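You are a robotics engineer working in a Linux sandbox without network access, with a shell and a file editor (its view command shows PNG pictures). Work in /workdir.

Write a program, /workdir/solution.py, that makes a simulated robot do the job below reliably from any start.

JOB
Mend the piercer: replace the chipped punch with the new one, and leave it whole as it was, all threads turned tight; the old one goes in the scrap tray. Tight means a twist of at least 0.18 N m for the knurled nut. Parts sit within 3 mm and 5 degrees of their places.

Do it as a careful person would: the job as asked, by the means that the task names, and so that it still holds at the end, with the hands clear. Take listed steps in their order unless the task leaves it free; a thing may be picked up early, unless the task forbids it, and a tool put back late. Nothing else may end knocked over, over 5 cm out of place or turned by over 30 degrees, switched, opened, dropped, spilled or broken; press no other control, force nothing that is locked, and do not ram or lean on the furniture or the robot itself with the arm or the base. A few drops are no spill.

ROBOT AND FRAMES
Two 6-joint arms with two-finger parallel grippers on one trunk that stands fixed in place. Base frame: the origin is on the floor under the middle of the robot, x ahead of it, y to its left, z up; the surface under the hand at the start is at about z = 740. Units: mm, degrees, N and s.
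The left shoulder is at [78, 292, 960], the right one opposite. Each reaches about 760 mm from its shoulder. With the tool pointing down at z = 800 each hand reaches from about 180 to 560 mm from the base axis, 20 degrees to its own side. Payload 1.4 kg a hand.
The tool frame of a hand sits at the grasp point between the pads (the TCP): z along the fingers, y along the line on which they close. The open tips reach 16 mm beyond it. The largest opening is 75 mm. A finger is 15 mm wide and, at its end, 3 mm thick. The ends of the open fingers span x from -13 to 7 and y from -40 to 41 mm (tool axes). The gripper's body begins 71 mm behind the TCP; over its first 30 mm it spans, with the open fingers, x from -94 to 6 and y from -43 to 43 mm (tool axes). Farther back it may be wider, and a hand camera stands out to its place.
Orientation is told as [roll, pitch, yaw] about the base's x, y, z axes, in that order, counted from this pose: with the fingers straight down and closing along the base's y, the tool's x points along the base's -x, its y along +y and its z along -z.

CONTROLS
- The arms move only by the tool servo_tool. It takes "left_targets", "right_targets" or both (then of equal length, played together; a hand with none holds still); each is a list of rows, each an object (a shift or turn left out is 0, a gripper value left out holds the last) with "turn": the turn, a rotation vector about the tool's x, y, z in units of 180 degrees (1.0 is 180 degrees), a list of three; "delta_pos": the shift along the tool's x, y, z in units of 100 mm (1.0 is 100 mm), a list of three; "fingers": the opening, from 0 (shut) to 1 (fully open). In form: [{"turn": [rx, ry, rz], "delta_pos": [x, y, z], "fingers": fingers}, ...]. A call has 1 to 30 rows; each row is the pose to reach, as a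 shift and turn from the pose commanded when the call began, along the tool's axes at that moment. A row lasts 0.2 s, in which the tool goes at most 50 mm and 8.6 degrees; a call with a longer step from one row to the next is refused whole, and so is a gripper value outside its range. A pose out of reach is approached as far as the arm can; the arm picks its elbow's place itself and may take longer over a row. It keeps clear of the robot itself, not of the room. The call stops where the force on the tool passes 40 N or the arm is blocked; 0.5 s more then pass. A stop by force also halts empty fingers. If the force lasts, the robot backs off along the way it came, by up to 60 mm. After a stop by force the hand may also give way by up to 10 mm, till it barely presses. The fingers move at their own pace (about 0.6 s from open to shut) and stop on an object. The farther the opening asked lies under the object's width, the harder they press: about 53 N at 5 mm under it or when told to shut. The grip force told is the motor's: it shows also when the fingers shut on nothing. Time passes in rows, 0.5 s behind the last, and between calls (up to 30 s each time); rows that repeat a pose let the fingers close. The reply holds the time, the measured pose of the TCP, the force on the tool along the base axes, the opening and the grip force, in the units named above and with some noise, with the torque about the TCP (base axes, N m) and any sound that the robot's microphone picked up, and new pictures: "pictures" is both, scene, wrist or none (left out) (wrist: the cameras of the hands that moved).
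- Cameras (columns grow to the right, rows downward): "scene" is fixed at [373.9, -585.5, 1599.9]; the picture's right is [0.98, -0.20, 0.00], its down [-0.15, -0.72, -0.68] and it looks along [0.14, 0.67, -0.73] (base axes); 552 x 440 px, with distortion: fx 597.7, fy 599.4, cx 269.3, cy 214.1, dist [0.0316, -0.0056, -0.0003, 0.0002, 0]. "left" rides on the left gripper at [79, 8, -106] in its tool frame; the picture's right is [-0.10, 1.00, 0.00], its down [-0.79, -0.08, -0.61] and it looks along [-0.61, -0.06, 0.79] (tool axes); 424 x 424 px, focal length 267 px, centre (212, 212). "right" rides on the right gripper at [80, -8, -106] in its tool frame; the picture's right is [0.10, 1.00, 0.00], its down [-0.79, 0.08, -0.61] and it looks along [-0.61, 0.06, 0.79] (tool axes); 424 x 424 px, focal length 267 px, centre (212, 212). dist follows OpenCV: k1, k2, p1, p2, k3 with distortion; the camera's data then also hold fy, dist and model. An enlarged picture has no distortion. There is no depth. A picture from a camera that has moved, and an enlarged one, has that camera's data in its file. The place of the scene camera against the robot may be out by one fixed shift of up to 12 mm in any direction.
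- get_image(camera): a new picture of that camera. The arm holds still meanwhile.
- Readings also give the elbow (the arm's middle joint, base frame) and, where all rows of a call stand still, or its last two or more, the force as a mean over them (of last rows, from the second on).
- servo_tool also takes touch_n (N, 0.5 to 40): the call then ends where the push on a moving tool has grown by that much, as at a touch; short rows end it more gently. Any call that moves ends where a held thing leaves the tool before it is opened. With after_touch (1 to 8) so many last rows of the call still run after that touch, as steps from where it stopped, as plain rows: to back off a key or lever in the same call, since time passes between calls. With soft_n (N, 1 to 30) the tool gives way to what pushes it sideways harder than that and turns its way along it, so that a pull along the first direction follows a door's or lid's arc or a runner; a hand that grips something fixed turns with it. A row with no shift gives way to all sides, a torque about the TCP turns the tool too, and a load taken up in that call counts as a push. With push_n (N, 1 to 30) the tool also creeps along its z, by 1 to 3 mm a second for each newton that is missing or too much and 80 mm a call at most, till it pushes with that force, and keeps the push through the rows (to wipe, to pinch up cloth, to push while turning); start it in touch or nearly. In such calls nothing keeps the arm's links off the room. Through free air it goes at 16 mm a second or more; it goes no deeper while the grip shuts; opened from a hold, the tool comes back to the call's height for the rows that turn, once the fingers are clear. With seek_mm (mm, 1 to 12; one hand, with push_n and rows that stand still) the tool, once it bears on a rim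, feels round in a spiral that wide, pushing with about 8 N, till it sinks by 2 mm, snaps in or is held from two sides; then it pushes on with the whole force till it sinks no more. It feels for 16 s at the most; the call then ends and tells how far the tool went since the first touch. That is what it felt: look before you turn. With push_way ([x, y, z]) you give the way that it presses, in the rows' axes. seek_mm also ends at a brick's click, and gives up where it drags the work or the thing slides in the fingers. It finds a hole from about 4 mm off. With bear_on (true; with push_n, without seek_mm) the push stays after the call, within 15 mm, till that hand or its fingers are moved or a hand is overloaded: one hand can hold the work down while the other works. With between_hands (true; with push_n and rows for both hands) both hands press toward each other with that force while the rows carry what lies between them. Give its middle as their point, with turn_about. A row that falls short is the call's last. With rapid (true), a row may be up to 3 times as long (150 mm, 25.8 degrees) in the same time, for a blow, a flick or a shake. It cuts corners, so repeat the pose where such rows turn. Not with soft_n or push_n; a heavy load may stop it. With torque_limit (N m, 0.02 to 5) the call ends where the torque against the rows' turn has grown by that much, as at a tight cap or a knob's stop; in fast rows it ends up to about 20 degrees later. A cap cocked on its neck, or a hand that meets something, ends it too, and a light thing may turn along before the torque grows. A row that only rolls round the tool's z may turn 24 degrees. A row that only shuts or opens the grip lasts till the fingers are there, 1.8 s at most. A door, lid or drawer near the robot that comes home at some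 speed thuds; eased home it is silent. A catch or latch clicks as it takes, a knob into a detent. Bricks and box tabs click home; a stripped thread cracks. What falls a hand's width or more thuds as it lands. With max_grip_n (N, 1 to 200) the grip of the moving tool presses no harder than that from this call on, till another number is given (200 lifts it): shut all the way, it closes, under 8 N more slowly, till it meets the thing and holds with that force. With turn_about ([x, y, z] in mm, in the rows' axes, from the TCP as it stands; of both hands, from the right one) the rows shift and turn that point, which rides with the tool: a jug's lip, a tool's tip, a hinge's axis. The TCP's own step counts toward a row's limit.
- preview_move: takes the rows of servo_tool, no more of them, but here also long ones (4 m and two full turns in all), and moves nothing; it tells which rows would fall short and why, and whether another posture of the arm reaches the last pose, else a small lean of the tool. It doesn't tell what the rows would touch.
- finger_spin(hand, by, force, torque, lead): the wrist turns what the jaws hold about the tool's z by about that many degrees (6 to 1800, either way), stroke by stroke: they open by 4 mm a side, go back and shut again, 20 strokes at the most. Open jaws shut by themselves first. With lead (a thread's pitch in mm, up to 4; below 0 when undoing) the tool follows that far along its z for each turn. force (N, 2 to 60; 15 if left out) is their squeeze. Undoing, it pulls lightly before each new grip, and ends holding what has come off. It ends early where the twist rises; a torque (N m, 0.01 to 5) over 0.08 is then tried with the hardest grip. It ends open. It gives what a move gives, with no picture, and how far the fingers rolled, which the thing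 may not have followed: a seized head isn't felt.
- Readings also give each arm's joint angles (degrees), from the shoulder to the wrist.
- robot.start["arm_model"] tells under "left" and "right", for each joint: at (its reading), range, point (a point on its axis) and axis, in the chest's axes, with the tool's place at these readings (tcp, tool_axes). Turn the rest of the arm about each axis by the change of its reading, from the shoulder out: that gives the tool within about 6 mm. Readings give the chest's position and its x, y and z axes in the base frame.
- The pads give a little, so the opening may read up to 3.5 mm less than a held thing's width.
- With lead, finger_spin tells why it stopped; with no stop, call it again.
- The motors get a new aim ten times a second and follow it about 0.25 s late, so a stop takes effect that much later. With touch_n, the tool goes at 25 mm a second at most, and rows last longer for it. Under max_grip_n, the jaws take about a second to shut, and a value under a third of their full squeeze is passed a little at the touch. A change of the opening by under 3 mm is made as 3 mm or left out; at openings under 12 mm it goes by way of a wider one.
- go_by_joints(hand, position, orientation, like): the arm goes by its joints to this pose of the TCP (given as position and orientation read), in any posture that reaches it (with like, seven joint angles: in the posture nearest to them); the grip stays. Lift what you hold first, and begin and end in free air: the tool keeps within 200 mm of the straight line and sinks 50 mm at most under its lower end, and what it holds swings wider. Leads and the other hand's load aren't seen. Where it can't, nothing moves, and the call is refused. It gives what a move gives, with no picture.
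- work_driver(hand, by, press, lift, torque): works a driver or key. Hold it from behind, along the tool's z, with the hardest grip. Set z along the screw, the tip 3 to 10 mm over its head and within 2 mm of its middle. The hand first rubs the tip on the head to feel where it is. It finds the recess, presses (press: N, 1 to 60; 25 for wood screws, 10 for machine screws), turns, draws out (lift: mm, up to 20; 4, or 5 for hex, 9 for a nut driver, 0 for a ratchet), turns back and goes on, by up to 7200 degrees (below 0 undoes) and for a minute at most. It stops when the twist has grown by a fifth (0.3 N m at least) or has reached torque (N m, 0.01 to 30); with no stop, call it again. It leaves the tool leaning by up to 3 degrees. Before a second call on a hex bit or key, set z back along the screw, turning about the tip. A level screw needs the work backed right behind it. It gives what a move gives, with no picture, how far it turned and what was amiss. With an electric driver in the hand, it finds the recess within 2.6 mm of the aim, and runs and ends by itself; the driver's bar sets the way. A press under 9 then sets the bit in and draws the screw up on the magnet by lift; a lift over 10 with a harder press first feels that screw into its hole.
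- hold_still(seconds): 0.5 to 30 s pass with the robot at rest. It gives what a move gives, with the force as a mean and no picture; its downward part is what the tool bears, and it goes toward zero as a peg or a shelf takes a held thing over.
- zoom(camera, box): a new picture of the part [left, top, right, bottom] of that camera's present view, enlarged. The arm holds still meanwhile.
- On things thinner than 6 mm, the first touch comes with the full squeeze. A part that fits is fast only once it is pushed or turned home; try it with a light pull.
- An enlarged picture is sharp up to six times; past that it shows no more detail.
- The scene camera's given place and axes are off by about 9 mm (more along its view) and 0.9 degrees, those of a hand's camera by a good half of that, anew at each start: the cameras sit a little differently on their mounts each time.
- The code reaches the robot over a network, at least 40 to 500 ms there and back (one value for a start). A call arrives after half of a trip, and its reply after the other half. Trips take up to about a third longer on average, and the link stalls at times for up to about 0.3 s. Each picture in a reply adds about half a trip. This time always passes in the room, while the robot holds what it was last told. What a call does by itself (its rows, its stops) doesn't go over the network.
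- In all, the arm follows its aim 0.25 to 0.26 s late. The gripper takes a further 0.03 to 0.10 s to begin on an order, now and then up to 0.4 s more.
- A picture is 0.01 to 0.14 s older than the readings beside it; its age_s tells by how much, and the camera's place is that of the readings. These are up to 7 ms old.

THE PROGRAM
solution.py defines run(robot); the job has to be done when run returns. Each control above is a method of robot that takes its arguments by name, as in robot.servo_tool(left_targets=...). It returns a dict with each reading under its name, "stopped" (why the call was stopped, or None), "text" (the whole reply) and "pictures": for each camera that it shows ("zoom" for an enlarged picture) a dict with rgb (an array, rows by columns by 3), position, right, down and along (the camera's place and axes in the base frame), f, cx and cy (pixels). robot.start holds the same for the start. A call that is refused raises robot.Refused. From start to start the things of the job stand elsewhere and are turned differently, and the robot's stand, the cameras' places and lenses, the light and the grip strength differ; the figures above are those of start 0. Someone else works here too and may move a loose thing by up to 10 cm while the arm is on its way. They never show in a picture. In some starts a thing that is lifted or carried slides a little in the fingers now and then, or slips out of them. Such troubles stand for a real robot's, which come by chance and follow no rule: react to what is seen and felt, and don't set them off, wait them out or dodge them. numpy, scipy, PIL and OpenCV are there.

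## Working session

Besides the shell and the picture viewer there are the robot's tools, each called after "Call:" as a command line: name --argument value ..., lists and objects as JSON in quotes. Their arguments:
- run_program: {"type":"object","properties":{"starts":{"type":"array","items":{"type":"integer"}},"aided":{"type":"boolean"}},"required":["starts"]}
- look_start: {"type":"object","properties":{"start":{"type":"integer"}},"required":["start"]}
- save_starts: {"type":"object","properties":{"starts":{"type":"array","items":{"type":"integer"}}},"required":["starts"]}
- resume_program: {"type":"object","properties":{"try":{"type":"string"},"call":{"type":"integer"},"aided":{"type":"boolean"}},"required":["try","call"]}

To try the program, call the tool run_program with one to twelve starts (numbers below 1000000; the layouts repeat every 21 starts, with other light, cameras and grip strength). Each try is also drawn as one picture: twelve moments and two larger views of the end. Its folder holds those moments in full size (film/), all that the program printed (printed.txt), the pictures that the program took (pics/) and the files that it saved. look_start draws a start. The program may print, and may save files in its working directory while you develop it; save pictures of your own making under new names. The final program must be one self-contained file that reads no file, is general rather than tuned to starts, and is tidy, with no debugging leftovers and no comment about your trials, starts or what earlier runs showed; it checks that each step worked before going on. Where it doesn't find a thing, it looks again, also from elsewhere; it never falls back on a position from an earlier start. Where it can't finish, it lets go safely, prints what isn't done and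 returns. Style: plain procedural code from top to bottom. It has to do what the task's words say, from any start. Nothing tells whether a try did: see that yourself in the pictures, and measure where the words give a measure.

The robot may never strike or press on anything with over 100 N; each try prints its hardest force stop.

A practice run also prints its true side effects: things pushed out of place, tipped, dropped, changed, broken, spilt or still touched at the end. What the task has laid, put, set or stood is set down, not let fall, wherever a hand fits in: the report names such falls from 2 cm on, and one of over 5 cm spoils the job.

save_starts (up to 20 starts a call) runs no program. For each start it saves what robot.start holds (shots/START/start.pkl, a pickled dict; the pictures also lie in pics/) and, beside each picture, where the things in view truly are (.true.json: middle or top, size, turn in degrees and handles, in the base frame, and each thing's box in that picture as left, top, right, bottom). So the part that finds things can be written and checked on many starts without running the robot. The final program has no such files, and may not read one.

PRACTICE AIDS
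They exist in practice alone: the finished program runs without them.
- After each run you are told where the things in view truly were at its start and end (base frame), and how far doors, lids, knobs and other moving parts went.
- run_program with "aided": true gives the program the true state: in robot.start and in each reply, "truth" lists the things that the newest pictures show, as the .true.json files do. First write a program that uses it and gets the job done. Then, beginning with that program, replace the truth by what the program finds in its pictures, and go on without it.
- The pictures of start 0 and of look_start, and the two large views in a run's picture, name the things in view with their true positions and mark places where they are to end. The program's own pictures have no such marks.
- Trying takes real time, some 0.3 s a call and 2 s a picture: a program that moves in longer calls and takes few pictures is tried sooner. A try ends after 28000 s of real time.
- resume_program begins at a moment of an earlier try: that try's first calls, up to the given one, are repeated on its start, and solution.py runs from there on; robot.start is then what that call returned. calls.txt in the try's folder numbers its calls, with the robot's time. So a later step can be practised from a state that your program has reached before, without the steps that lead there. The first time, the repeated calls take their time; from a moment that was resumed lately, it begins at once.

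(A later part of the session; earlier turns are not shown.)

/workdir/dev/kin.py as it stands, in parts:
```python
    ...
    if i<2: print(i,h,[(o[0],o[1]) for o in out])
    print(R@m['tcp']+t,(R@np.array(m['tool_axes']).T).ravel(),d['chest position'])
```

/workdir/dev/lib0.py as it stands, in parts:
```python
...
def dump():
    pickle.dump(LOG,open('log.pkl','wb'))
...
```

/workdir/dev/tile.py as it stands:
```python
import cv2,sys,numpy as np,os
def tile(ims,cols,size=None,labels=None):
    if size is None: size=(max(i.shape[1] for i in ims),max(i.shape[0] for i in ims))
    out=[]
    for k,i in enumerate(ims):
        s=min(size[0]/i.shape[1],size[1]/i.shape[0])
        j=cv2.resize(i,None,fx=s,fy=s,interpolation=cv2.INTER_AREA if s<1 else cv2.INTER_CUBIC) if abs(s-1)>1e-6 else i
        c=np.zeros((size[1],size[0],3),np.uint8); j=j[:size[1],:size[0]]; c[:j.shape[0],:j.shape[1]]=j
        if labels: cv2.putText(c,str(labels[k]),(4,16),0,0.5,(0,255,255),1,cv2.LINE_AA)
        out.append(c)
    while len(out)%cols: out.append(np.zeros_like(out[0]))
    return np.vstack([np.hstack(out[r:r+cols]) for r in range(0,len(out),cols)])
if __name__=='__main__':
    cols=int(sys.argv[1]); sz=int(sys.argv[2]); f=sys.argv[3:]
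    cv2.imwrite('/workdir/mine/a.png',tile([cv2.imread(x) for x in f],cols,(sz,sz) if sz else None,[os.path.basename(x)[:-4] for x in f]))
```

Call:
run_program --starts '[1,3]' --aided true

```text
start 1: the program ran to its end; ended at 138 s after 66 calls; force stops 0; side effects: none; picture: runs/006_start1/film.png
truly, at the start (base frame, mm): thin punch middle [501.0, 56.0, 792.0], turned -90.0 degrees; thin punch middle [501.0, -16.0, 792.0], turned -90.0 degrees; new punch middle [620.0, -138.0, 780.0], turned -171.0 degrees; retainer plate middle [501.0, 20.0, 777.0], turned -90.0 degrees; knurled nut middle [501.0, 104.0, 790.0], turned -90.0 degrees; knurled nut middle [501.0, -64.0, 790.0], turned -90.0 degrees; chipped punch middle [501.0, 20.0, 792.0], turned -90.0 degrees; scrap tray top [531.0, 225.0, 756.0], turned 90.0 degrees; repair board middle [481.0, 20.0, 746.0], turned -90.0 degrees; punch holder middle [501.0, 20.0, 775.0], turned -90.0 degrees; scrap tray middle [531.0, 225.0, 764.0], turned -90.0 degrees; punch stand middle [541.0, -180.0, 758.0], turned -90.0 degrees
truly, at the end (base frame, mm): thin punch middle [501.0, 56.0, 792.0], turned -90.0 degrees; thin punch middle [501.0, -16.0, 792.0], turned -90.0 degrees; new punch middle [620.0, -138.0, 780.0], turned -171.0 degrees; retainer plate middle [501.0, 20.0, 777.0], turned -90.0 degrees; knurled nut middle [501.0, 104.0, 790.0], turned -90.0 degrees; knurled nut middle [501.0, -64.0, 790.0], turned -90.0 degrees; chipped punch middle [501.0, 20.0, 792.0], turned -90.0 degrees; scrap tray top [531.0, 225.0, 756.0], turned 90.0 degrees; scrap tray middle [531.0, 225.0, 764.0], turned -90.0 degrees; punch stand middle [541.0, -180.0, 758.0], turned -90.0 degrees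; repair board middle [481.0, 20.0, 746.0], turned -90.0 degrees; punch holder middle [501.0, 20.0, 775.0], turned -90.0 degrees
0.1 q [36.0, 70.3, 0.0, 17.1, 78.2, 80.5, -34.3] None
 t 97.3 [491.5, 7.3, 874.0] [-1.1, -15.5, 81.8] F [0.5, -0.2, -0.4] T [0.03, 0.01, -0.02] w 75.0 0.1 q [35.5, 69.8, 0.0, 18.5, 80.1, 79.6, -45.1] None
 t 99.0 [477.1, -83.7, 858.2] [1.2, -21.6, 76.2] F [2.9, 1.4, 0.0] T [-0.05, 0.01, 0.01] w 75.0 0.1 q [25.2, 42.0, 0.0, 74.4, 50.6, 72.6, -49.2] None
 t 100.7 [500.6, -34.4, 879.7] [0.0, -14.5, 68.1] F [-4.6, -2.2, -1.2] T [0.04, -0.03, 0.01] w 75.0 0.0 q [31.1, 61.0, 0.0, 34.5, 72.9, 81.3, -36.1] None
 t 104.7 [482.1, -6.5, 872.2] [-1.0, -15.8, -17.1] F [-3.1, -1.9, -0.1] T [0.05, 0.0, 0.05] w 75.0 0.1 q [35.3, 62.1, 0.0, 33.9, 75.0, 103.1, 51.4] None
 t 108.1 [486.7, -6.7, 879.4] [0.0, -25.6, 48.2] F [2.3, 2.1, -0.4] T [-0.04, -0.04, -0.04] w 75.0 0.1 q [33.6, 44.6, 0.0, 66.4, 44.1, 83.8, -13.2] None
 t 110.2 [501.3, -29.0, 883.1] [-2.1, -18.4, 72.2] F [-2.4, -1.5, -0.9] T [0.01, -0.02, -0.02] w 75.0 0.1 q [31.3, 54.2, 0.0, 46.8, 63.5, 79.7, -39.2] None
 t 111.6 [463.4, -79.4, 869.2] [1.2, -19.9, 67.4] F [2.3, 0.7, 0.6] T [-0.03, -0.01, -0.03] w 75.0 0.0 q [27.1, 38.7, 0.0, 77.4, 49.2, 76.3, -38.7] None
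 t 113.5 [494.5, 38.7, 878.5] [0.0, -24.5, 62.6] F [-2.9, -2.4, -0.7] T [0.02, -0.03, 0.01] w 75.0 0.1 q [36.6, 58.5, 0.0, 41.0, 58.2, 79.5, -23.9] None
 t 115.7 [463.7, -73.0, 849.5] [-0.2, -12.4, 30.7] F [1.0, 0.5, -0.2] T [0.02, 0.0, 0.03] w 75.0 0.1 q [29.4, 45.3, 0.0, 70.4, 51.9, 90.0, -1.2] None
 t 118.8 [496.4, -3.7, 870.8] [1.1, -15.4, -24.0] F [-1.2, -0.4, 0.7] T [0.01, 0.0, 0.03] w 75.0 0.0 q [34.1, 71.1, 0.0, 16.5, 83.2, 102.4, 57.0] None
 t 124.0 [470.9, -22.5, 875.8] [-1.1, -28.4, 97.6] F [-2.0, -0.4, 0.5] T [0.03, -0.04, -0.03] w 75.0 0.1 q [29.8, 45.8, 0.0, 64.6, 56.9, 64.3, -64.5] None
 t 125.7 [513.2, -34.5, 890.8] [-2.9, -15.3, 93.3] F [-3.4, -1.8, -0.4] T [0.09, -0.17, 0.02] w 75.0 0.0 q [30.7, 67.1, 0.0, 19.9, 83.2, 77.8, -61.2] None
 t 128.3 [448.4, -15.0, 849.3] [1.7, -11.0, 49.7] F [1.4, 0.5, -0.3] T [-0.01, 0.01, 0.01] w 75.0 0.2 q [36.0, 52.7, 0.0, 57.1, 59.9, 85.8, -13.5] None
 t 130.2 [473.6, 6.6, 859.4] [-0.9, -23.3, 69.7] F [4.4, 3.0, -0.6] T [-0.02, 0.05, -0.09] w 75.0 0.1 q [35.2, 48.5, 0.0, 63.5, 48.1, 77.8, -32.2] None
 t 131.3 [494.0, 31.6, 888.6] [-1.1, -20.5, 66.4] F [-3.0, -2.6, -0.7] T [0.08, -0.03, 0.01] w 75.0 0.0 q [36.8, 66.8, 0.0, 21.9, 72.8, 81.0, -28.0] None
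 t 134.7 [476.5, 34.9, 857.0] [-0.9, -18.6, -0.6] F [-2.1, -1.8, -0.5] T [0.04, -0.01, 0.03] w 75.0 0.1 q [39.8, 64.9, 0.0, 32.3, 69.0, 102.6, 39.0] None

start 3: the program ran to its end; ended at 149 s after 67 calls; force stops 0; side effects: none; picture: runs/006_start3/film.png
truly, at the start (base frame, mm): thin punch middle [501.0, 56.0, 792.0], turned -90.0 degrees; thin punch middle [501.0, -16.0, 792.0], turned -90.0 degrees; new punch middle [583.0, -209.0, 780.0], turned -108.0 degrees; retainer plate middle [501.0, 20.0, 777.0], turned -90.0 degrees; knurled nut middle [501.0, 104.0, 790.0], turned -90.0 degrees; knurled nut middle [501.0, -64.0, 790.0], turned -90.0 degrees; chipped punch middle [501.0, 20.0, 792.0], turned -90.0 degrees; scrap tray top [531.0, 225.0, 756.0], turned 90.0 degrees; scrap tray middle [531.0, 225.0, 764.0], turned -90.0 degrees; punch holder middle [501.0, 20.0, 775.0], turned -90.0 degrees; repair board middle [481.0, 20.0, 746.0], turned -90.0 degrees; punch stand middle [541.0, -180.0, 758.0], turned -90.0 degrees; folded work shirt middle [490.0, 546.0, 769.0], turned -89.0 degrees; folded work shirt middle [507.0, 551.0, 749.0], turned -91.0 degrees
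truly, at the end (base frame, mm): thin punch middle [501.0, 56.0, 792.0], turned -90.0 degrees; thin punch middle [501.0, -16.0, 792.0], turned -90.0 degrees; new punch middle [583.0, -209.0, 780.0], turned -108.0 degrees; retainer plate middle [501.0, 20.0, 777.0], turned -90.0 degrees; knurled nut middle [501.0, 104.0, 790.0], turned -90.0 degrees; knurled nut middle [501.0, -64.0, 790.0], turned -90.0 degrees; chipped punch middle [501.0, 20.0, 792.0], turned -90.0 degrees; scrap tray top [531.0, 225.0, 756.0], turned 90.0 degrees; scrap tray middle [531.0, 225.0, 764.0], turned -90.0 degrees; folded work shirt middle [490.0, 546.0, 769.0], turned -89.0 degrees; folded work shirt middle [507.0, 551.0, 749.0], turned -91.0 degrees; punch stand middle [541.0, -180.0, 758.0], turned -90.0 degrees; repair board middle [481.0, 20.0, 746.0], turned -90.0 degrees; punch holder middle [501.0, 20.0, 775.0], turned -90.0 degrees
 0.1 q [36.2, 70.7, 0.0, 18.8, 78.4, 80.5, -34.5] None
 t 106.6 [500.5, 6.7, 870.2] [-2.7, -16.1, 84.3] F [-1.4, -1.5, -0.3] T [0.03, -0.14, -0.01] w 74.9 0.2 q [35.1, 70.1, 0.0, 18.8, 78.4, 79.7, -47.7] None
 t 108.4 [462.8, -88.7, 849.4] [4.7, -18.7, 75.0] F [4.1, 2.0, -0.8] T [-0.06, 0.06, -0.05] w 74.9 0.1 q [25.4, 43.2, 0.0, 74.0, 54.0, 72.7, -49.0] None
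 t 110.1 [508.0, -31.0, 903.1] [-2.9, -17.3, 69.1] F [-3.4, -2.0, -0.4] T [0.0, -0.01, 0.04] w 74.9 0.1 q [31.2, 57.9, 0.0, 35.4, 71.1, 81.8, -36.3] None
 t 114.3 [483.9, -5.8, 876.2] [-0.2, -15.7, -17.5] F [-1.5, -0.5, -0.8] T [0.03, -0.01, -0.01] w 74.9 0.0 q [35.0, 62.1, 0.0, 33.0, 75.3, 102.6, 51.5] None
 t 117.9 [485.9, -7.1, 876.2] [-0.2, -25.2, 48.6] F [2.4, 1.5, 0.4] T [-0.01, 0.01, -0.03] w 74.9 0.1 q [33.7, 44.9, 0.0, 66.7, 43.9, 83.9, -13.6] None
 t 120.0 [500.0, -30.4, 880.8] [-1.5, -17.8, 71.6] F [-3.0, -2.1, -0.7] T [-0.05, -0.04, -0.06] w 74.9 0.1 q [31.2, 54.9, 0.0, 46.1, 64.4, 79.7, -38.8] None
 t 121.6 [464.9, -77.9, 873.2] [1.1, -20.4, 67.3] F [2.1, 1.0, 0.4] T [-0.06, -0.01, -0.02] w 74.9 0.0 q [27.1, 38.5, 0.0, 76.8, 49.5, 76.1, -38.6] None
 t 123.6 [491.0, 37.6, 874.2] [0.0, -24.5, 62.7] F [-2.1, -1.9, -0.5] T [0.0, -0.03, 0.04] w 74.9 0.0 q [36.7, 57.0, 0.0, 44.9, 55.9, 79.5, -23.9] None
 t 125.9 [465.2, -71.5, 850.8] [-0.4, -12.5, 30.7] F [1.6, 0.8, 0.7] T [0.03, 0.0, 0.03] w 74.9 0.0 q [29.6, 45.7, 0.0, 69.4, 52.4, 90.1, -1.1] None
 t 128.8 [509.9, 2.3, 877.8] [4.4, -17.6, -24.9] F [-1.8, -2.1, 0.3] T [0.15, -0.09, 0.02] w 74.9 0.1 q [33.9, 69.8, 0.0, 17.9, 79.2, 102.7, 56.7] None
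 t 134.2 [457.7, -30.1, 872.8] [3.4, -26.6, 95.6] F [-2.4, 0.2, -0.7] T [0.01, -0.03, -0.05] w 74.9 0.0 q [29.9, 46.8, 0.0, 63.1, 61.9, 64.4, -64.7] None
 t 135.9 [523.6, -29.3, 908.8] [-7.1, -17.0, 94.4] F [-4.0, -2.9, -0.4] T [0.13, -0.21, 0.04] w 74.9 0.1 q [30.7, 63.4, 0.0, 23.5, 78.9, 78.1, -61.2] None
 t 138.7 [436.0, -21.6, 835.9] [3.5, -7.6, 49.3] F [2.4, 1.9, 1.0] T [-0.02, 0.04, 0.0] w 74.9 0.1 q [36.0, 53.9, 0.0, 58.0, 61.5, 84.9, -13.3] None
 t 140.9 [473.2, 7.7, 858.9] [-0.9, -22.8, 69.9] F [0.7, 1.4, -0.5] T [-0.05, 0.01, -0.03] w 74.9 0.1 q [35.4, 49.0, 0.0, 62.6, 48.8, 78.1, -32.2] None
 t 142.1 [491.1, 31.7, 886.8] [-1.0, -19.6, 66.1] F [-1.4, -2.0, -0.3] T [0.04, 0.01, 0.04] w 74.9 0.0 q [37.1, 68.6, 0.0, 18.5, 75.1, 81.5, -27.5] None
 t 145.6 [479.9, 35.6, 857.5] [-0.4, -18.9, -0.6] F [1.4, 1.0, 0.1] T [0.03, 0.04, 0.01] w 74.9 0.1 q [39.6, 65.5, 0.0, 31.2, 68.9, 102.4, 38.6] None
```

```bash
cd /workdir
cd runs/006_start1/pics; ls *zoom.png | tr '\n' ' '; python3 /workdir/dev/tile.py 3 560 $(ls *zoom.png | sed -n '1p;2p;4p;6p;7p;10p')
```

```text
003_zoom.png 005_zoom.png 008_zoom.png 010_zoom.png 013_zoom.png 048_zoom.png 050_zoom.png 053_zoom.png 055_zoom.png 057_zoom.png 
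```

View /workdir/mine/a.png

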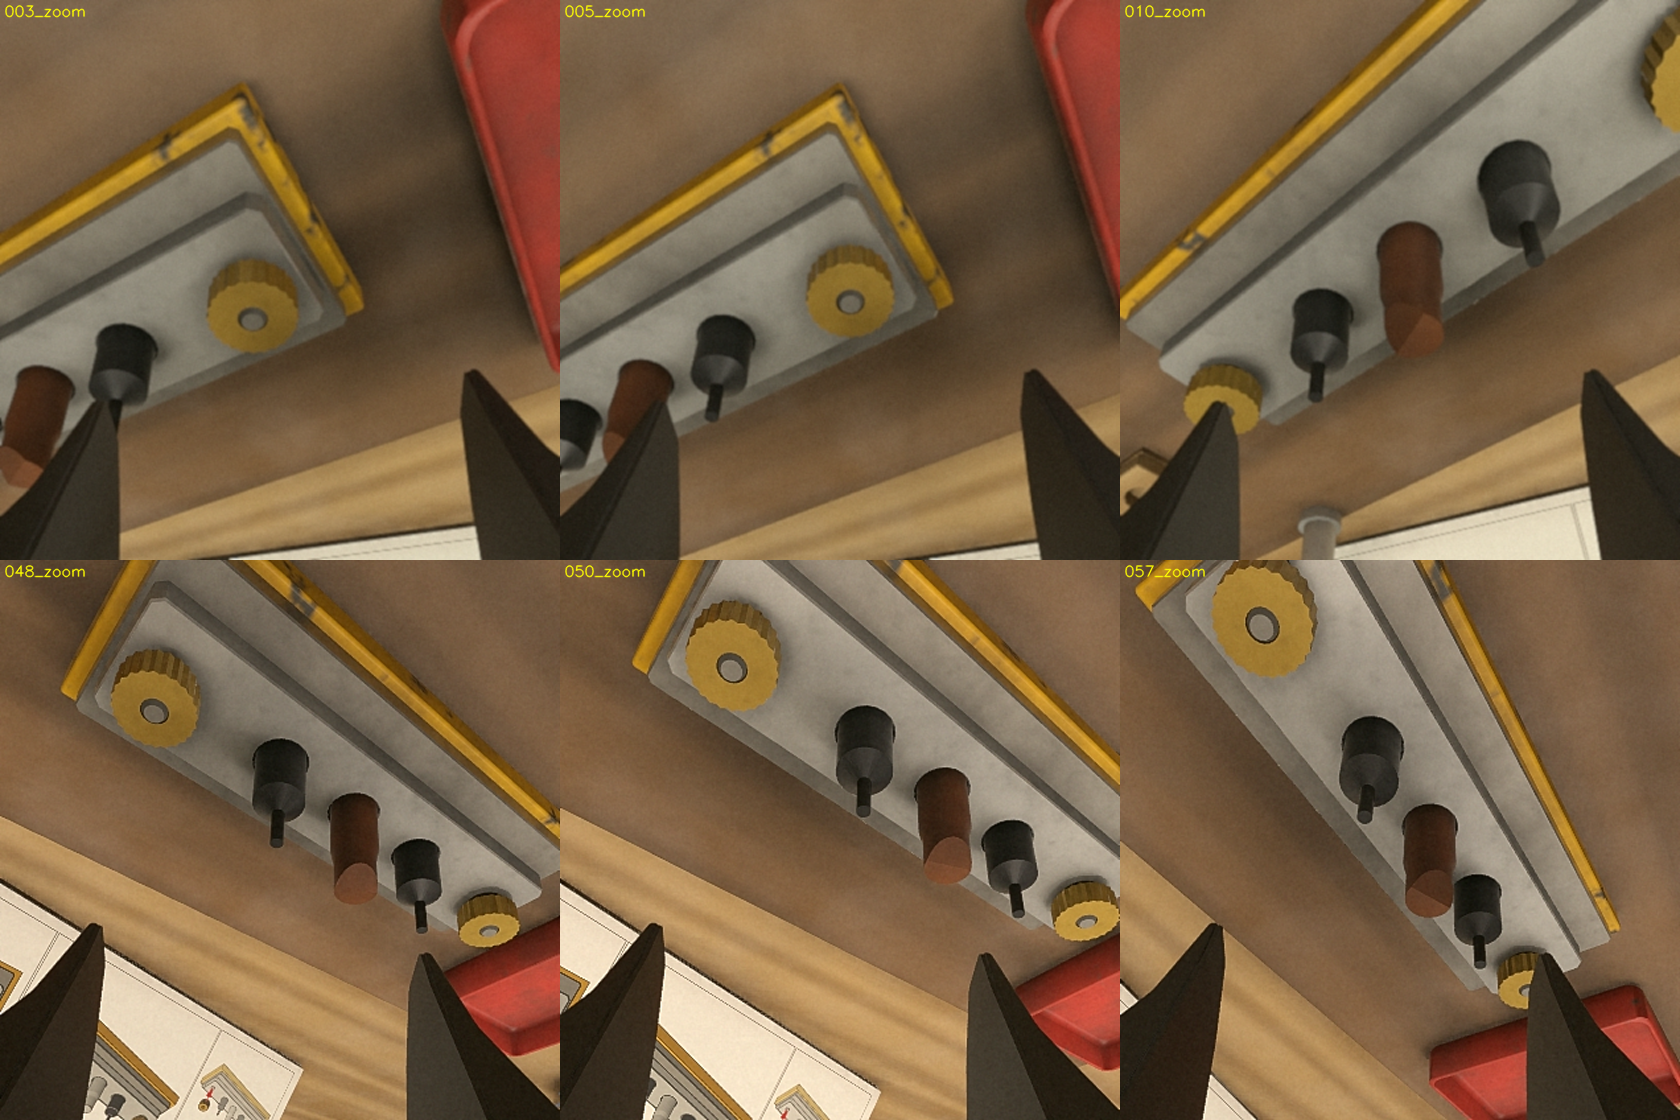

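```bash
cd /workdir; cat > dev/v0.py <<'EOF'
import numpy as np, cv2
from scipy.spatial import ConvexHull
from scipy.spatial.transform import Rotation

def turn(vector):
    return Rotation.from_rotvec(np.asarray(vector, float)).as_matrix()
def frame(position=(0, 0, 0), axes=None):
    pose = np.eye(4)
    pose[:3, 3] = position
    if axes is not None:
        pose[:3, :3] = axes
    return pose
def inverse(pose):
    return frame(-pose[:3, :3].T @ pose[:3, 3], pose[:3, :3].T)
def carry(pose, points):
    return np.asarray(points, float) @ pose[:3, :3].T + pose[:3, 3]
def nudge(pose, step):
    return pose @ frame(step[:3], turn(step[3:]))
def gap(pose, other):
    between = inverse(pose) @ other
    return np.r_[between[:3, 3], Rotation.from_matrix(between[:3, :3]).as_rotvec()]
def unit(v):
    return v / np.maximum(np.linalg.norm(v, axis=-1, keepdims=True), 1e-9)

WOOD=(122,88,62); PAINT=(195,142,22); STEEL=(142,139,128); BRASS=(160,120,38); BLACK=(42,41,40); RUST=(120,66,44); RED=(170,50,38)

def line(a, b, step):
    a, b = np.array(a, float), np.array(b, float)
    count = max(1, int(np.linalg.norm(b - a) / step + 0.37))
    share = (np.arange(count)[:, None] + 0.5) / count
    return np.c_[a + share * (b - a), np.tile(unit(b - a), (count, 1))]
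def ring(x, y, z, radius, step):
    count = max(10, int(2 * np.pi * radius / step + 0.37))
    angle = np.arange(count) * 2 * np.pi / count
    cos, sin = np.cos(angle), np.sin(angle)
    return np.c_[x + radius * cos, y + radius * sin, z + 0 * cos, -sin, cos, 0 * cos]
def hull(corners, colour):
    planes = np.unique(np.round(ConvexHull(corners).equations, 7), axis=0)
    return dict(planes=planes, colour=colour, holes=[], edges=np.zeros((0, 6)))
def slab(width, length, bottom, top, colour, corner=0.5, holes=(), step=4.0):
    x, y = width / 2, length / 2
    half = [(x, corner - y), (x, y - corner), (x - corner, y), (corner - x, y)]
    outline = half + [(-a, -b) for a, b in half]
    solid = hull([(a, b, z) for a, b in outline for z in (bottom, top)], colour)
    sides = [(a, b) for a, b in zip(outline, outline[1:] + outline[:1]) if np.hypot(a[0]-b[0], a[1]-b[1]) > 3]
    solid['edges'] = np.vstack([line((*a, z), (*b, z), step if abs(a[1]-b[1])>60 else step/2) for a, b in sides for z in (bottom, top)])
    solid['holes'] = list(holes)
    return solid
def lathe(profile, colour, y=0.0, rims=None, step=2.0):
    rims = range(len(profile)) if rims is None else rims
    edges = [ring(0, y, profile[k][1], profile[k][0], step) for k in rims if profile[k][0] > 0]
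    return dict(profile=profile, colour=colour, y=y, step=step, edges=np.vstack(edges + [np.zeros((0, 6))]))

def outline(solids, eye):
    found = []
    for solid in solids:
        found.append(solid['edges'])
        profile = solid.get('profile', [])
        for (r0, z0), (r1, z1) in zip(profile, profile[1:]):
            if z1 - z0 < 2.5:
                continue
            x, y = eye[0], eye[1] - solid['y']
            cos = (r0 + (r1 - r0) / (z1 - z0) * (eye[2] - z0)) / np.hypot(x, y)
            if abs(cos) < 1:
                for angle in np.arctan2(y, x) + np.array([-1, 1]) * np.arccos(cos):
                    c, s = np.cos(angle), np.sin(angle)
                    found.append(line((r0 * c, solid['y'] + r0 * s, z0), (r1 * c, solid['y'] + r1 * s, z1), solid['step']))
    return np.vstack(found)

def hits(solid, eye, rays):
    """Yields, for each surface of the solid, the rays' distances to it and how far it faces upward."""
    if 'planes' in solid:
        normals, offsets = solid['planes'][:, :3], solid['planes'][:, 3]
        slope = rays @ normals.T
        far = -(normals @ eye + offsets) / np.where(np.abs(slope) < 1e-9, 1e-9, slope)
        entry = np.where(slope <= -1e-9, far, -np.inf)
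        depth = entry.max(1)
        good = (depth < np.where(slope > -1e-9, far, np.inf).min(1)) & (depth > 0)
        spot = eye + np.where(good, depth, 0)[:, None] * rays
        for y, radius in solid['holes']:
            good &= np.hypot(spot[:, 0], spot[:, 1] - y) > radius
        yield np.where(good, depth, np.inf), normals[entry.argmax(1), 2]
        return
    eye = eye - (0, solid['y'], 0)
    for (r0, z0), (r1, z1) in zip(solid['profile'], solid['profile'][1:]):
        if abs(z1 - z0) < 1e-6:
            depth = (z0 - eye[2]) / rays[:, 2]
            radius = np.hypot(*(eye[:2] + depth[:, None] * rays[:, :2]).T)
            yield np.where((depth > 0) & ((radius - r0) * (radius - r1) <= 0), depth, np.inf), 1.0
            continue
        taper = (r1 - r0) / (z1 - z0)
        base, grow = r0 + taper * (eye[2] - z0), taper * rays[:, 2]
        a = (rays[:, :2] ** 2).sum(1) - grow ** 2 + 1e-12
        b = rays[:, :2] @ eye[:2] - base * grow
        square = b * b - a * (eye[:2] @ eye[:2] - base * base)
        for sign in (-1, 1):
            depth = (sign * np.sqrt(np.abs(square)) - b) / a
            z = eye[2] + depth * rays[:, 2]
            yield np.where((square > 0) & (depth > 0) & ((z - z0) * (z - z1) <= 0), depth, np.inf), abs(taper) / np.hypot(1, taper)

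def cast(things, rays):
    nearest, colour, which = np.full(len(rays), np.inf), np.tile(np.array(WOOD, float), (len(rays), 1)), np.full(len(rays), -1)
    for index, (solids, pose) in enumerate(things):
        eye, local = inverse(pose)[:3, 3], rays @ pose[:3, :3]
        for solid in solids:
            for depth, up in hits(solid, eye, local):
                nearer = depth < nearest
                if nearer.any():
                    shade = np.broadcast_to(0.6 + 0.4 * np.abs(up), depth.shape)[nearer]
                    nearest[nearer], which[nearer] = depth[nearer], index
                    colour[nearer] = shade[:, None] * solid['colour']
    return nearest, colour, which

def project(picture, points):
    return points[..., :2] / np.maximum(points[..., 2:], 1.0) * picture['f'] + (picture['cx']-0.5, picture['cy']-0.5)
def rays_through(picture, pixels):
    return np.c_[(pixels - (picture['cx']-0.5, picture['cy']-0.5)) / picture['f'], np.ones(len(pixels))]
def camera_frame(picture):
    return frame(picture['position'], Rotation.from_matrix(np.c_[picture['right'], picture['down'], picture['along']]).as_matrix())

def visible_edges(picture, solids, pose, others):
    samples = outline(solids, inverse(pose)[:3, 3])
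    points = carry(pose, samples[:, :3])
    pixels = project(picture, points)
    along = unit(project(picture, points + 0.1 * samples[:, 3:] @ pose[:3, :3].T) - pixels)
    normal = np.c_[-along[:, 1], along[:, 0]]
    height, width = picture['rgb'].shape[:2]
    index = np.flatnonzero((points[:, 2] > 30) & (pixels > 4).all(1) & (pixels < (width - 5, height - 5)).all(1))
    if len(index)==0: return index,samples[index,:3],normal[index],np.zeros((0,3))
    side = np.clip(0.4 * picture['f'] / points[index, 2:], 0.6, 3) * normal[index]
    depth, colour, _ = cast([(solids, pose)] + list(others), rays_through(picture, np.vstack([pixels[index] + k * side for k in (-1, 0, 1)])))
    depth, colour = depth.reshape(3, -1), colour.reshape(3, -1, 3)
    contrast = colour[2] - colour[0]
    good = (depth[1] > points[index, 2] - 1.0) & (np.linalg.norm(contrast, axis=1) > 12)
    index = index[good]
    return index, samples[index, :3], normal[index], unit(contrast[good])

def sample(image, pixels):
    flat = pixels.reshape(len(pixels), -1, 2).astype(np.float32)
    return cv2.remap(image, flat, None, cv2.INTER_LINEAR, borderMode=cv2.BORDER_REPLICATE).reshape(*pixels.shape[:-1], -1)

def response(change, contrast):
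    agree = np.maximum((change * contrast).sum(-1), 0)
    agree = agree * (agree / (np.linalg.norm(change, axis=-1) + 1e-6)) ** 2
    return agree

def edge_offsets(image, pixels, normal, contrast, reach, most=3):
    offsets = np.arange(-reach - 1, reach + 1.01, 0.5)
    along = np.c_[normal[:, 1], -normal[:, 0]]
    grid = pixels[:, None, None] + offsets[None, :, None, None] * normal[:, None, None] + np.array([-1.2, 0, 1.2])[None, None, :, None] * along[:, None, None]
    profile = sample(image, grid).mean(2)
    strength = response(profile[:, 2:] - profile[:, :-2], contrast[:, None])
    left, middle, right = strength[:, :-2], strength[:, 1:-1], strength[:, 2:]
    place = offsets[2:-2] + 0.25 * (left - right) / np.minimum(left + right - 2 * middle, -1e-6)
    peak = np.where((middle > left) & (middle >= right), middle, 0)
    order = np.argsort(-peak, axis=1)[:, :most]
    peak = np.take_along_axis(peak, order, 1)
    return np.where(peak > 0, np.take_along_axis(place, order, 1), 0), peak ** 2 / (peak ** 2 + 5.0 ** 2)

def smooth(picture, blur):
    return cv2.GaussianBlur(picture['rgb'].astype(np.float32), (0, 0), blur)

def slopes(picture, pose, points, normal):
    seen = carry(pose, points)
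    by_point = np.c_[normal, -(normal * seen[:, :2]).sum(1) / seen[:, 2]] * (picture['f'] / seen[:, 2:]) @ pose[:3, :3]
    return np.c_[by_point, np.cross(points, by_point)]

def shifts(picture, solids, pose, others, reach, most):
    _, points, normal, contrast = visible_edges(picture, solids, pose, others)
    if len(points)<10: return [pose]
    seen = carry(pose, points)
    stride = max(1.5, reach / 14)
    image = smooth(picture, stride)
    steps = np.arange(-reach, reach + 0.1, stride)
    grid = project(picture, seen)[:, None, None] + np.stack(np.meshgrid(steps, steps), -1)
    side = stride * normal[:, None, None]
    strength = response(sample(image, grid + side) - sample(image, grid - side), contrast[:, None, None])
    score = (strength / (strength + 10)).mean(0).astype(np.float32)
    rows, columns = np.nonzero(score >= cv2.dilate(score, np.ones((3, 3))))
    middle = seen.mean(0)
    return [frame(np.array([steps[columns[k]], steps[rows[k]], 0]) * middle[2] / picture['f']) @ pose for k in np.argsort(-score[rows, columns])[:most]]

def settle(picture, solids, pose, others, prior, firmness, widths=(6, 4, 2.5, 1.5, 1.0, 0.8), out=None):
    image = smooth(picture, 0.7)
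    score,information=0,firmness
    for width in widths:
        index, points, normal, contrast = visible_edges(picture, solids, pose, others)
        if len(points) < 10:
            return pose, 0.0, firmness
        pixels = project(picture, carry(pose, points))
        offset, strength = edge_offsets(image, pixels, normal, contrast, 2.5 * width + 1)
        slope = slopes(picture, pose, points, normal)
        step = np.zeros(6)
        for _ in range(4):
            weight = strength * np.exp(-0.5 * ((offset - (slope @ step)[:, None]) / width) ** 2)
            score = weight.max(1).mean()
            weight = weight / (weight.sum(1, keepdims=True) + 0.15)
            information = slope.T @ (slope * weight.sum(1)[:, None]) / (2 * width) ** 2
            pull = slope.T @ (weight * offset).sum(1) / (2 * width) ** 2
            step = np.linalg.solve(information + firmness, pull - firmness @ gap(prior, pose))
        pose = nudge(pose, step)
    if out is not None: out.update(index=index,normal=normal,w=weight.sum(1),target=pixels+normal*((weight*offset).sum(1)/(weight.sum(1)+1e-9))[:,None])
    return pose, score, information

def firm(*spread):
    spread = np.array(spread, float)
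    spread[3:] = np.radians(spread[3:])
    return np.diag(spread ** -2.0)

def fit(picture, solids, guess, others, firmness, reach=0, most=3, out=None):
    starts = shifts(picture, solids, guess, others, reach, most) if reach else [guess]
    best=max((settle(picture, solids, start, others, guess, firmness) for start in starts), key=lambda f: f[1])
    return settle(picture, solids, best[0], others, guess, firmness,(1.0,0.8),out)

def draw(picture,things,scale=2,others=()):
    im=cv2.resize(picture['rgb'][:,:,::-1],None,fx=scale,fy=scale,interpolation=cv2.INTER_CUBIC)
    for k,(solids,pose) in enumerate(things):
        _,pts,n,c=visible_edges(picture,solids,pose,[t for j,t in enumerate(things) if j!=k]+list(others))
        if len(pts):
          for p in (project(picture,carry(pose,pts))+0.5)*scale-0.5:
            cv2.circle(im,(int(p[0]*16),int(p[1]*16)),14,[(0,255,0),(255,0,255),(255,255,0)][k%3],-1,cv2.LINE_AA,4)
    return im
EOF
cat > dev/g0.py <<'EOF'
G=dict(bw=80,bl=210,bh=12,kw=70,kl=204,kc=2,pw=44,pl=196,pc=3,nr=12.7,nz=33,nt=45,sr=3,st=46,ph=9.6,tr=8.5,tz0=50,tz1=56,tp=2.2,tt=68,cr=8.5,cz=56)
def model(g):
    s=[slab(g['bw'],g['bl'],0,g['bh'],PAINT),slab(g['kw'],g['kl'],g['bh'],20,STEEL,g['kc']),slab(g['pw'],g['pl'],20,30,STEEL,g['pc'])]
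    for y in (-84,84):
        s.append(lathe([(g['nr'],g['nz']),(g['nr'],g['nt']),(4.0,g['nt'])],BRASS,y,rims=[0,1]))
        s.append(lathe([(g['sr'],g['nt']-1),(g['sr'],g['st']),(0,g['st'])],STEEL,y,rims=[]))
    for y in (-36,36):
        s.append(lathe([(g['ph'],30.01),(g['tr'],30.01),(g['tr'],g['tz0']),(g['tp'],g['tz1']),(g['tp'],g['tt']),(0,g['tt'])],BLACK,y,rims=[0,2,4]))
    s.append(lathe([(g['ph'],30.01),(g['cr'],30.01),(g['cr'],g['cz']),(7,64),(0,64)],RUST,0,rims=[0]))
    return s
def fingers(w):
    out=[]
    for s in (-1,1):
        out.append(hull([(x,s*(w/2+y),z) for x,y,z in [(9,-2,19),(9,5,19),(-15,-2,19),(-15,5,19),(9,-2,-71),(9,45,-71),(-60,-2,-71),(-60,45,-71)]],BLACK))
    out.append(hull([(x,y,z) for x in(-94,9) for y in (-60,60) for z in (-68,-100)],BLACK))
    return out
EOF
cat > dev/t1.py <<'EOF'
import sys,pickle,time; sys.path.insert(0,'dev')
exec(open('dev/v0.py').read()); exec(open('dev/g0.py').read())
from tile import tile
R0=np.diag([-1.,1,-1])
def tool(r,h): return frame(r[h+'_position'],Rotation.from_euler('xyz',r[h+'_orientation'],degrees=True).as_matrix()@R0)
M=model(G); res=[]; ims=[]
for run in ['006_start1','006_start3']:
  for tag,r in pickle.load(open(f'runs/{run}/log.pkl','rb')):
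    if not tag.startswith(('pose','zoom')): continue
    h=tag.split()[1]
    if tag.startswith('pose'): last=r
    pic=r['pictures'][h if tag.startswith('pose') else 'zoom']
    C=camera_frame(pic); H=frame((501,20,752))
    oth=[(fingers(75),inverse(C)@tool(last,h))]
    t=time.time()
    guess=inverse(C)@H if tag.startswith('pose') else T
    T,sc,_=fit(pic,M,guess,oth,firm(30,30,30,6,6,6),reach=40 if tag.startswith('pose') else 0,most=4)
    g=gap(H,C@T)
    res.append((run,tag,last,pic,T,sc))
    print(tag,'%.2f'%sc,np.round(g[:3],1),np.round(np.degrees(g[3:]),1),'%.1fs'%(time.time()-t),end=' | ' if len(res)%3 else '\n')
    ims.append(draw(pic,[(M,T)],2,oth))
pickle.dump(res,open('mine/fit1.pkl','wb'))
cv2.imwrite('mine/a.png',tile([ims[k] for k in (1,12,32,40)],2))
EOF
python3 dev/t1.py | head -24
```

```text
pose left 0.61 [ 1.3 -3.7 17. ] [-0.9 -4.5  0.4] 0.5s | zoom left 0.43 [ 1.1 -4.2 16.9] [-1.  -4.1  0.3] 0.1s | pose left 0.63 [ 0.7 -6.9 16.9] [-0.9 -4.4  0. ] 0.4s
zoom left 0.46 [ 0.8 -7.7 16.4] [-1.3 -4.2 -0.2] 0.1s | pose left 0.64 [ 0.6 -9.1 15.7] [-1.7 -4.2 -0.1] 0.4s | zoom left 0.48 [ 0.4 -9.  16.2] [-1.8 -4.1 -0.2] 0.1s
pose left 0.64 [  0.1 -11.1  15.3] [-2.3 -4.  -0.1] 0.4s | zoom left 0.51 [ -0.1 -10.6  16. ] [-2. -4.  0.] 0.1s | pose left 0.66 [ -1.9 -20.1  14.5] [-1.8 -4.6 -0.2] 0.3s
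zoom left 0.46 [ -1.7 -19.9  14.1] [-1.6 -4.5 -0.3] 0.1s | pose left 0.61 [ 5.3 -0.4 14.4] [-1.2 -3.1  0.2] 0.4s | pose left 0.63 [ -1.4 -15.1  16. ] [-2.  -4.6  0.1] 0.4s
pose left 0.44 [26.7  9.6 41.7] [-4.7 -8.3  0.3] 0.4s | pose left 0.56 [-17.1   8.   -2.4] [ 0.3 -0.5  0.1] 0.4s | pose left 0.67 [ 5.6 -3.4 15.7] [-1.2 -3.3 -0.1] 0.3s
pose left 0.61 [ 1.5 -9.6 15.2] [-1.3 -4.8  0.2] 0.3s | pose left 0.62 [  1.5 -14.1  18.8] [-1.3 -5.1 -0.3] 0.3s | pose left 0.65 [ -2.8 -16.2  16.7] [-2.4 -4.5 -0. ] 0.4s
pose left 0.60 [ -2.  -14.1  17.6] [-2.3 -4.2  0.3] 0.4s | pose left 0.60 [ 3.2 -6.1 19.1] [-1.7 -4.2  0.4] 0.4s | pose left 0.66 [  0.3 -15.5  19.4] [-1.9 -4.9 -0.1] 0.3s
pose left 0.64 [ 5.7 -2.9 15.9] [-1.5 -3.1  0.3] 0.3s | pose left 0.56 [ 3.  -2.2 18.6] [-1.2 -4.2  0.3] 0.4s | pose left 0.68 [ 17.1 -13.7  26.2] [-2.5 -4.  -0.4] 0.3s
pose left 0.70 [ 1.1 -7.9 17.3] [-2.  -3.9  0.2] 0.3s | pose left 0.63 [ 1.3 -9.5 17.5] [-2.1 -4.5  0.3] 0.4s | pose left 0.65 [  2.4 -14.1  15.9] [-1.3 -4.8  0.1] 0.3s
pose left 0.61 [ -3.9 -16.1  17. ] [-2.2 -4.3 -0.1] 0.4s | pose left 0.65 [  0.4 -10.9  18.7] [-2.1 -4.8  0.2] 0.4s | pose left 0.63 [ 3.5 -2.4 18.3] [-1.1 -4.   0.2] 0.4s
pose left 0.56 [ 1.5 -8.4 16.3] [-1.8 -2.6 -0.1] 0.3s | pose right 0.67 [10.6  8.4  5.3] [ 0.9 -2.1 -0.7] 0.4s | zoom right 0.55 [10.7  8.6  5.2] [ 1.3 -2.2 -0.5] 0.1s
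pose right 0.69 [12.5  5.4  4. ] [ 0.8 -2.1 -0.9] 0.4s | zoom right 0.57 [12.5  5.7  3.9] [ 1.1 -2.1 -0.9] 0.1s | pose right 0.63 [9.5 7.7 4.6] [ 0.6 -2.2 -0.9] 0.4s
zoom right 0.49 [9.4 7.7 4.9] [ 0.8 -2.4 -0.7] 0.1s | pose right 0.73 [25.  19.4 18.7] [ 3.  -4.5 -0.3] 0.4s | zoom right 0.57 [21.7 17.  15.5] [ 2.6 -4.  -0.3] 0.1s
pose right 0.69 [13.9 11.3  4.1] [ 1.1 -1.4 -0.5] 0.4s | zoom right 0.54 [14.  11.5  3.9] [ 1.4 -1.5 -0.5] 0.1s | pose right 0.68 [7.9 6.4 5.2] [ 1.6 -2.7 -0.5] 0.4s
pose right 0.69 [12.1  6.3  5. ] [ 0.7 -2.2 -0.7] 0.4s | pose right 0.72 [8.7 6.5 6.1] [ 1.7 -2.2 -0.5] 0.4s | pose right 0.69 [10.7  6.   2.9] [ 1.7 -2.  -0.5] 0.4s
pose right 0.67 [10.5 15.8  4.5] [ 1.  -1.4 -0.3] 0.3s | pose right 0.74 [12.  13.2  5.2] [ 0.8 -1.6 -0.6] 0.3s | pose right 0.62 [ 1.3  4.9 -4. ] [ 0.2 -0.2 -0.5] 0.4s
pose right 0.64 [ 9.5 10.6  2.8] [ 0.5 -1.4 -0.4] 0.4s | pose right 0.70 [6.8 4.6 3. ] [ 1.5 -2.5 -0.3] 0.4s | pose right 0.71 [11.6  8.9  5.9] [ 1.2 -2.2 -0.7] 0.4s
pose right 0.64 [10.3  9.8  3.2] [ 0.7 -1.5 -0.6] 0.4s | pose right 0.74 [10.8  7.7  4.5] [ 0.7 -2.  -0.6] 0.4s | pose right 0.66 [ 7.9 12.4  4.6] [ 1.  -1.5 -0.6] 0.3s
pose right 0.61 [11.3  2.7  3. ] [ 0.2 -2.5 -1.1] 0.4s | pose right 0.69 [6.8 4.9 1. ] [ 1.2 -1.8 -0.3] 0.4s | pose right 0.71 [ 7.5 10.9  4.8] [ 0.7 -1.6 -0.5] 0.3s
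pose right 0.66 [17.9 18.3 14.7] [ 1.3 -3.2 -0.2] 0.4s | pose right 0.68 [8.3 9.6 3.4] [ 1.  -2.2 -0.5] 0.4s | pose right 0.78 [ 9.5 10.5  6.4] [ 1.1 -2.  -0.7] 0.4s
pose right 0.65 [19.1 21.  17. ] [ 2.4 -3.2 -0.5] 0.3s | pose right 0.70 [7.  7.1 3.5] [ 1.6 -2.5 -0.4] 0.4s | pose left 0.65 [  8.9 -14.6   4.2] [-2.1 -3.9  0.6] 0.5s
zoom left 0.47 [  8.9 -15.3   3.7] [-2.2 -3.5  0.5] 0.1s | pose left 0.66 [  8.6 -16.2   2.6] [-2.1 -3.9  0.6] 0.4s | zoom left 0.48 [  8.6 -17.1   1.9] [-2.5 -3.5  0.3] 0.1s
pose left 0.64 [  7.9 -19.    1.7] [-2.5 -3.6  0.5] 0.4s | zoom left 0.48 [  7.9 -19.1   1.3] [-2.6 -3.5  0.5] 0.1s | pose left 0.67 [  6.4 -22.8  -0.5] [-3.4 -3.2  0.2] 0.4s
zoom left 0.54 [  5.9 -21.9   0.8] [-2.9 -3.2  0.5] 0.1s | pose left 0.69 [ 10.4 -16.7   1.1] [-3.4 -3.9  0.4] 0.3s | zoom left 0.54 [  9.6 -17.3   2. ] [-3.5 -3.8  0. ] 0.1s
```

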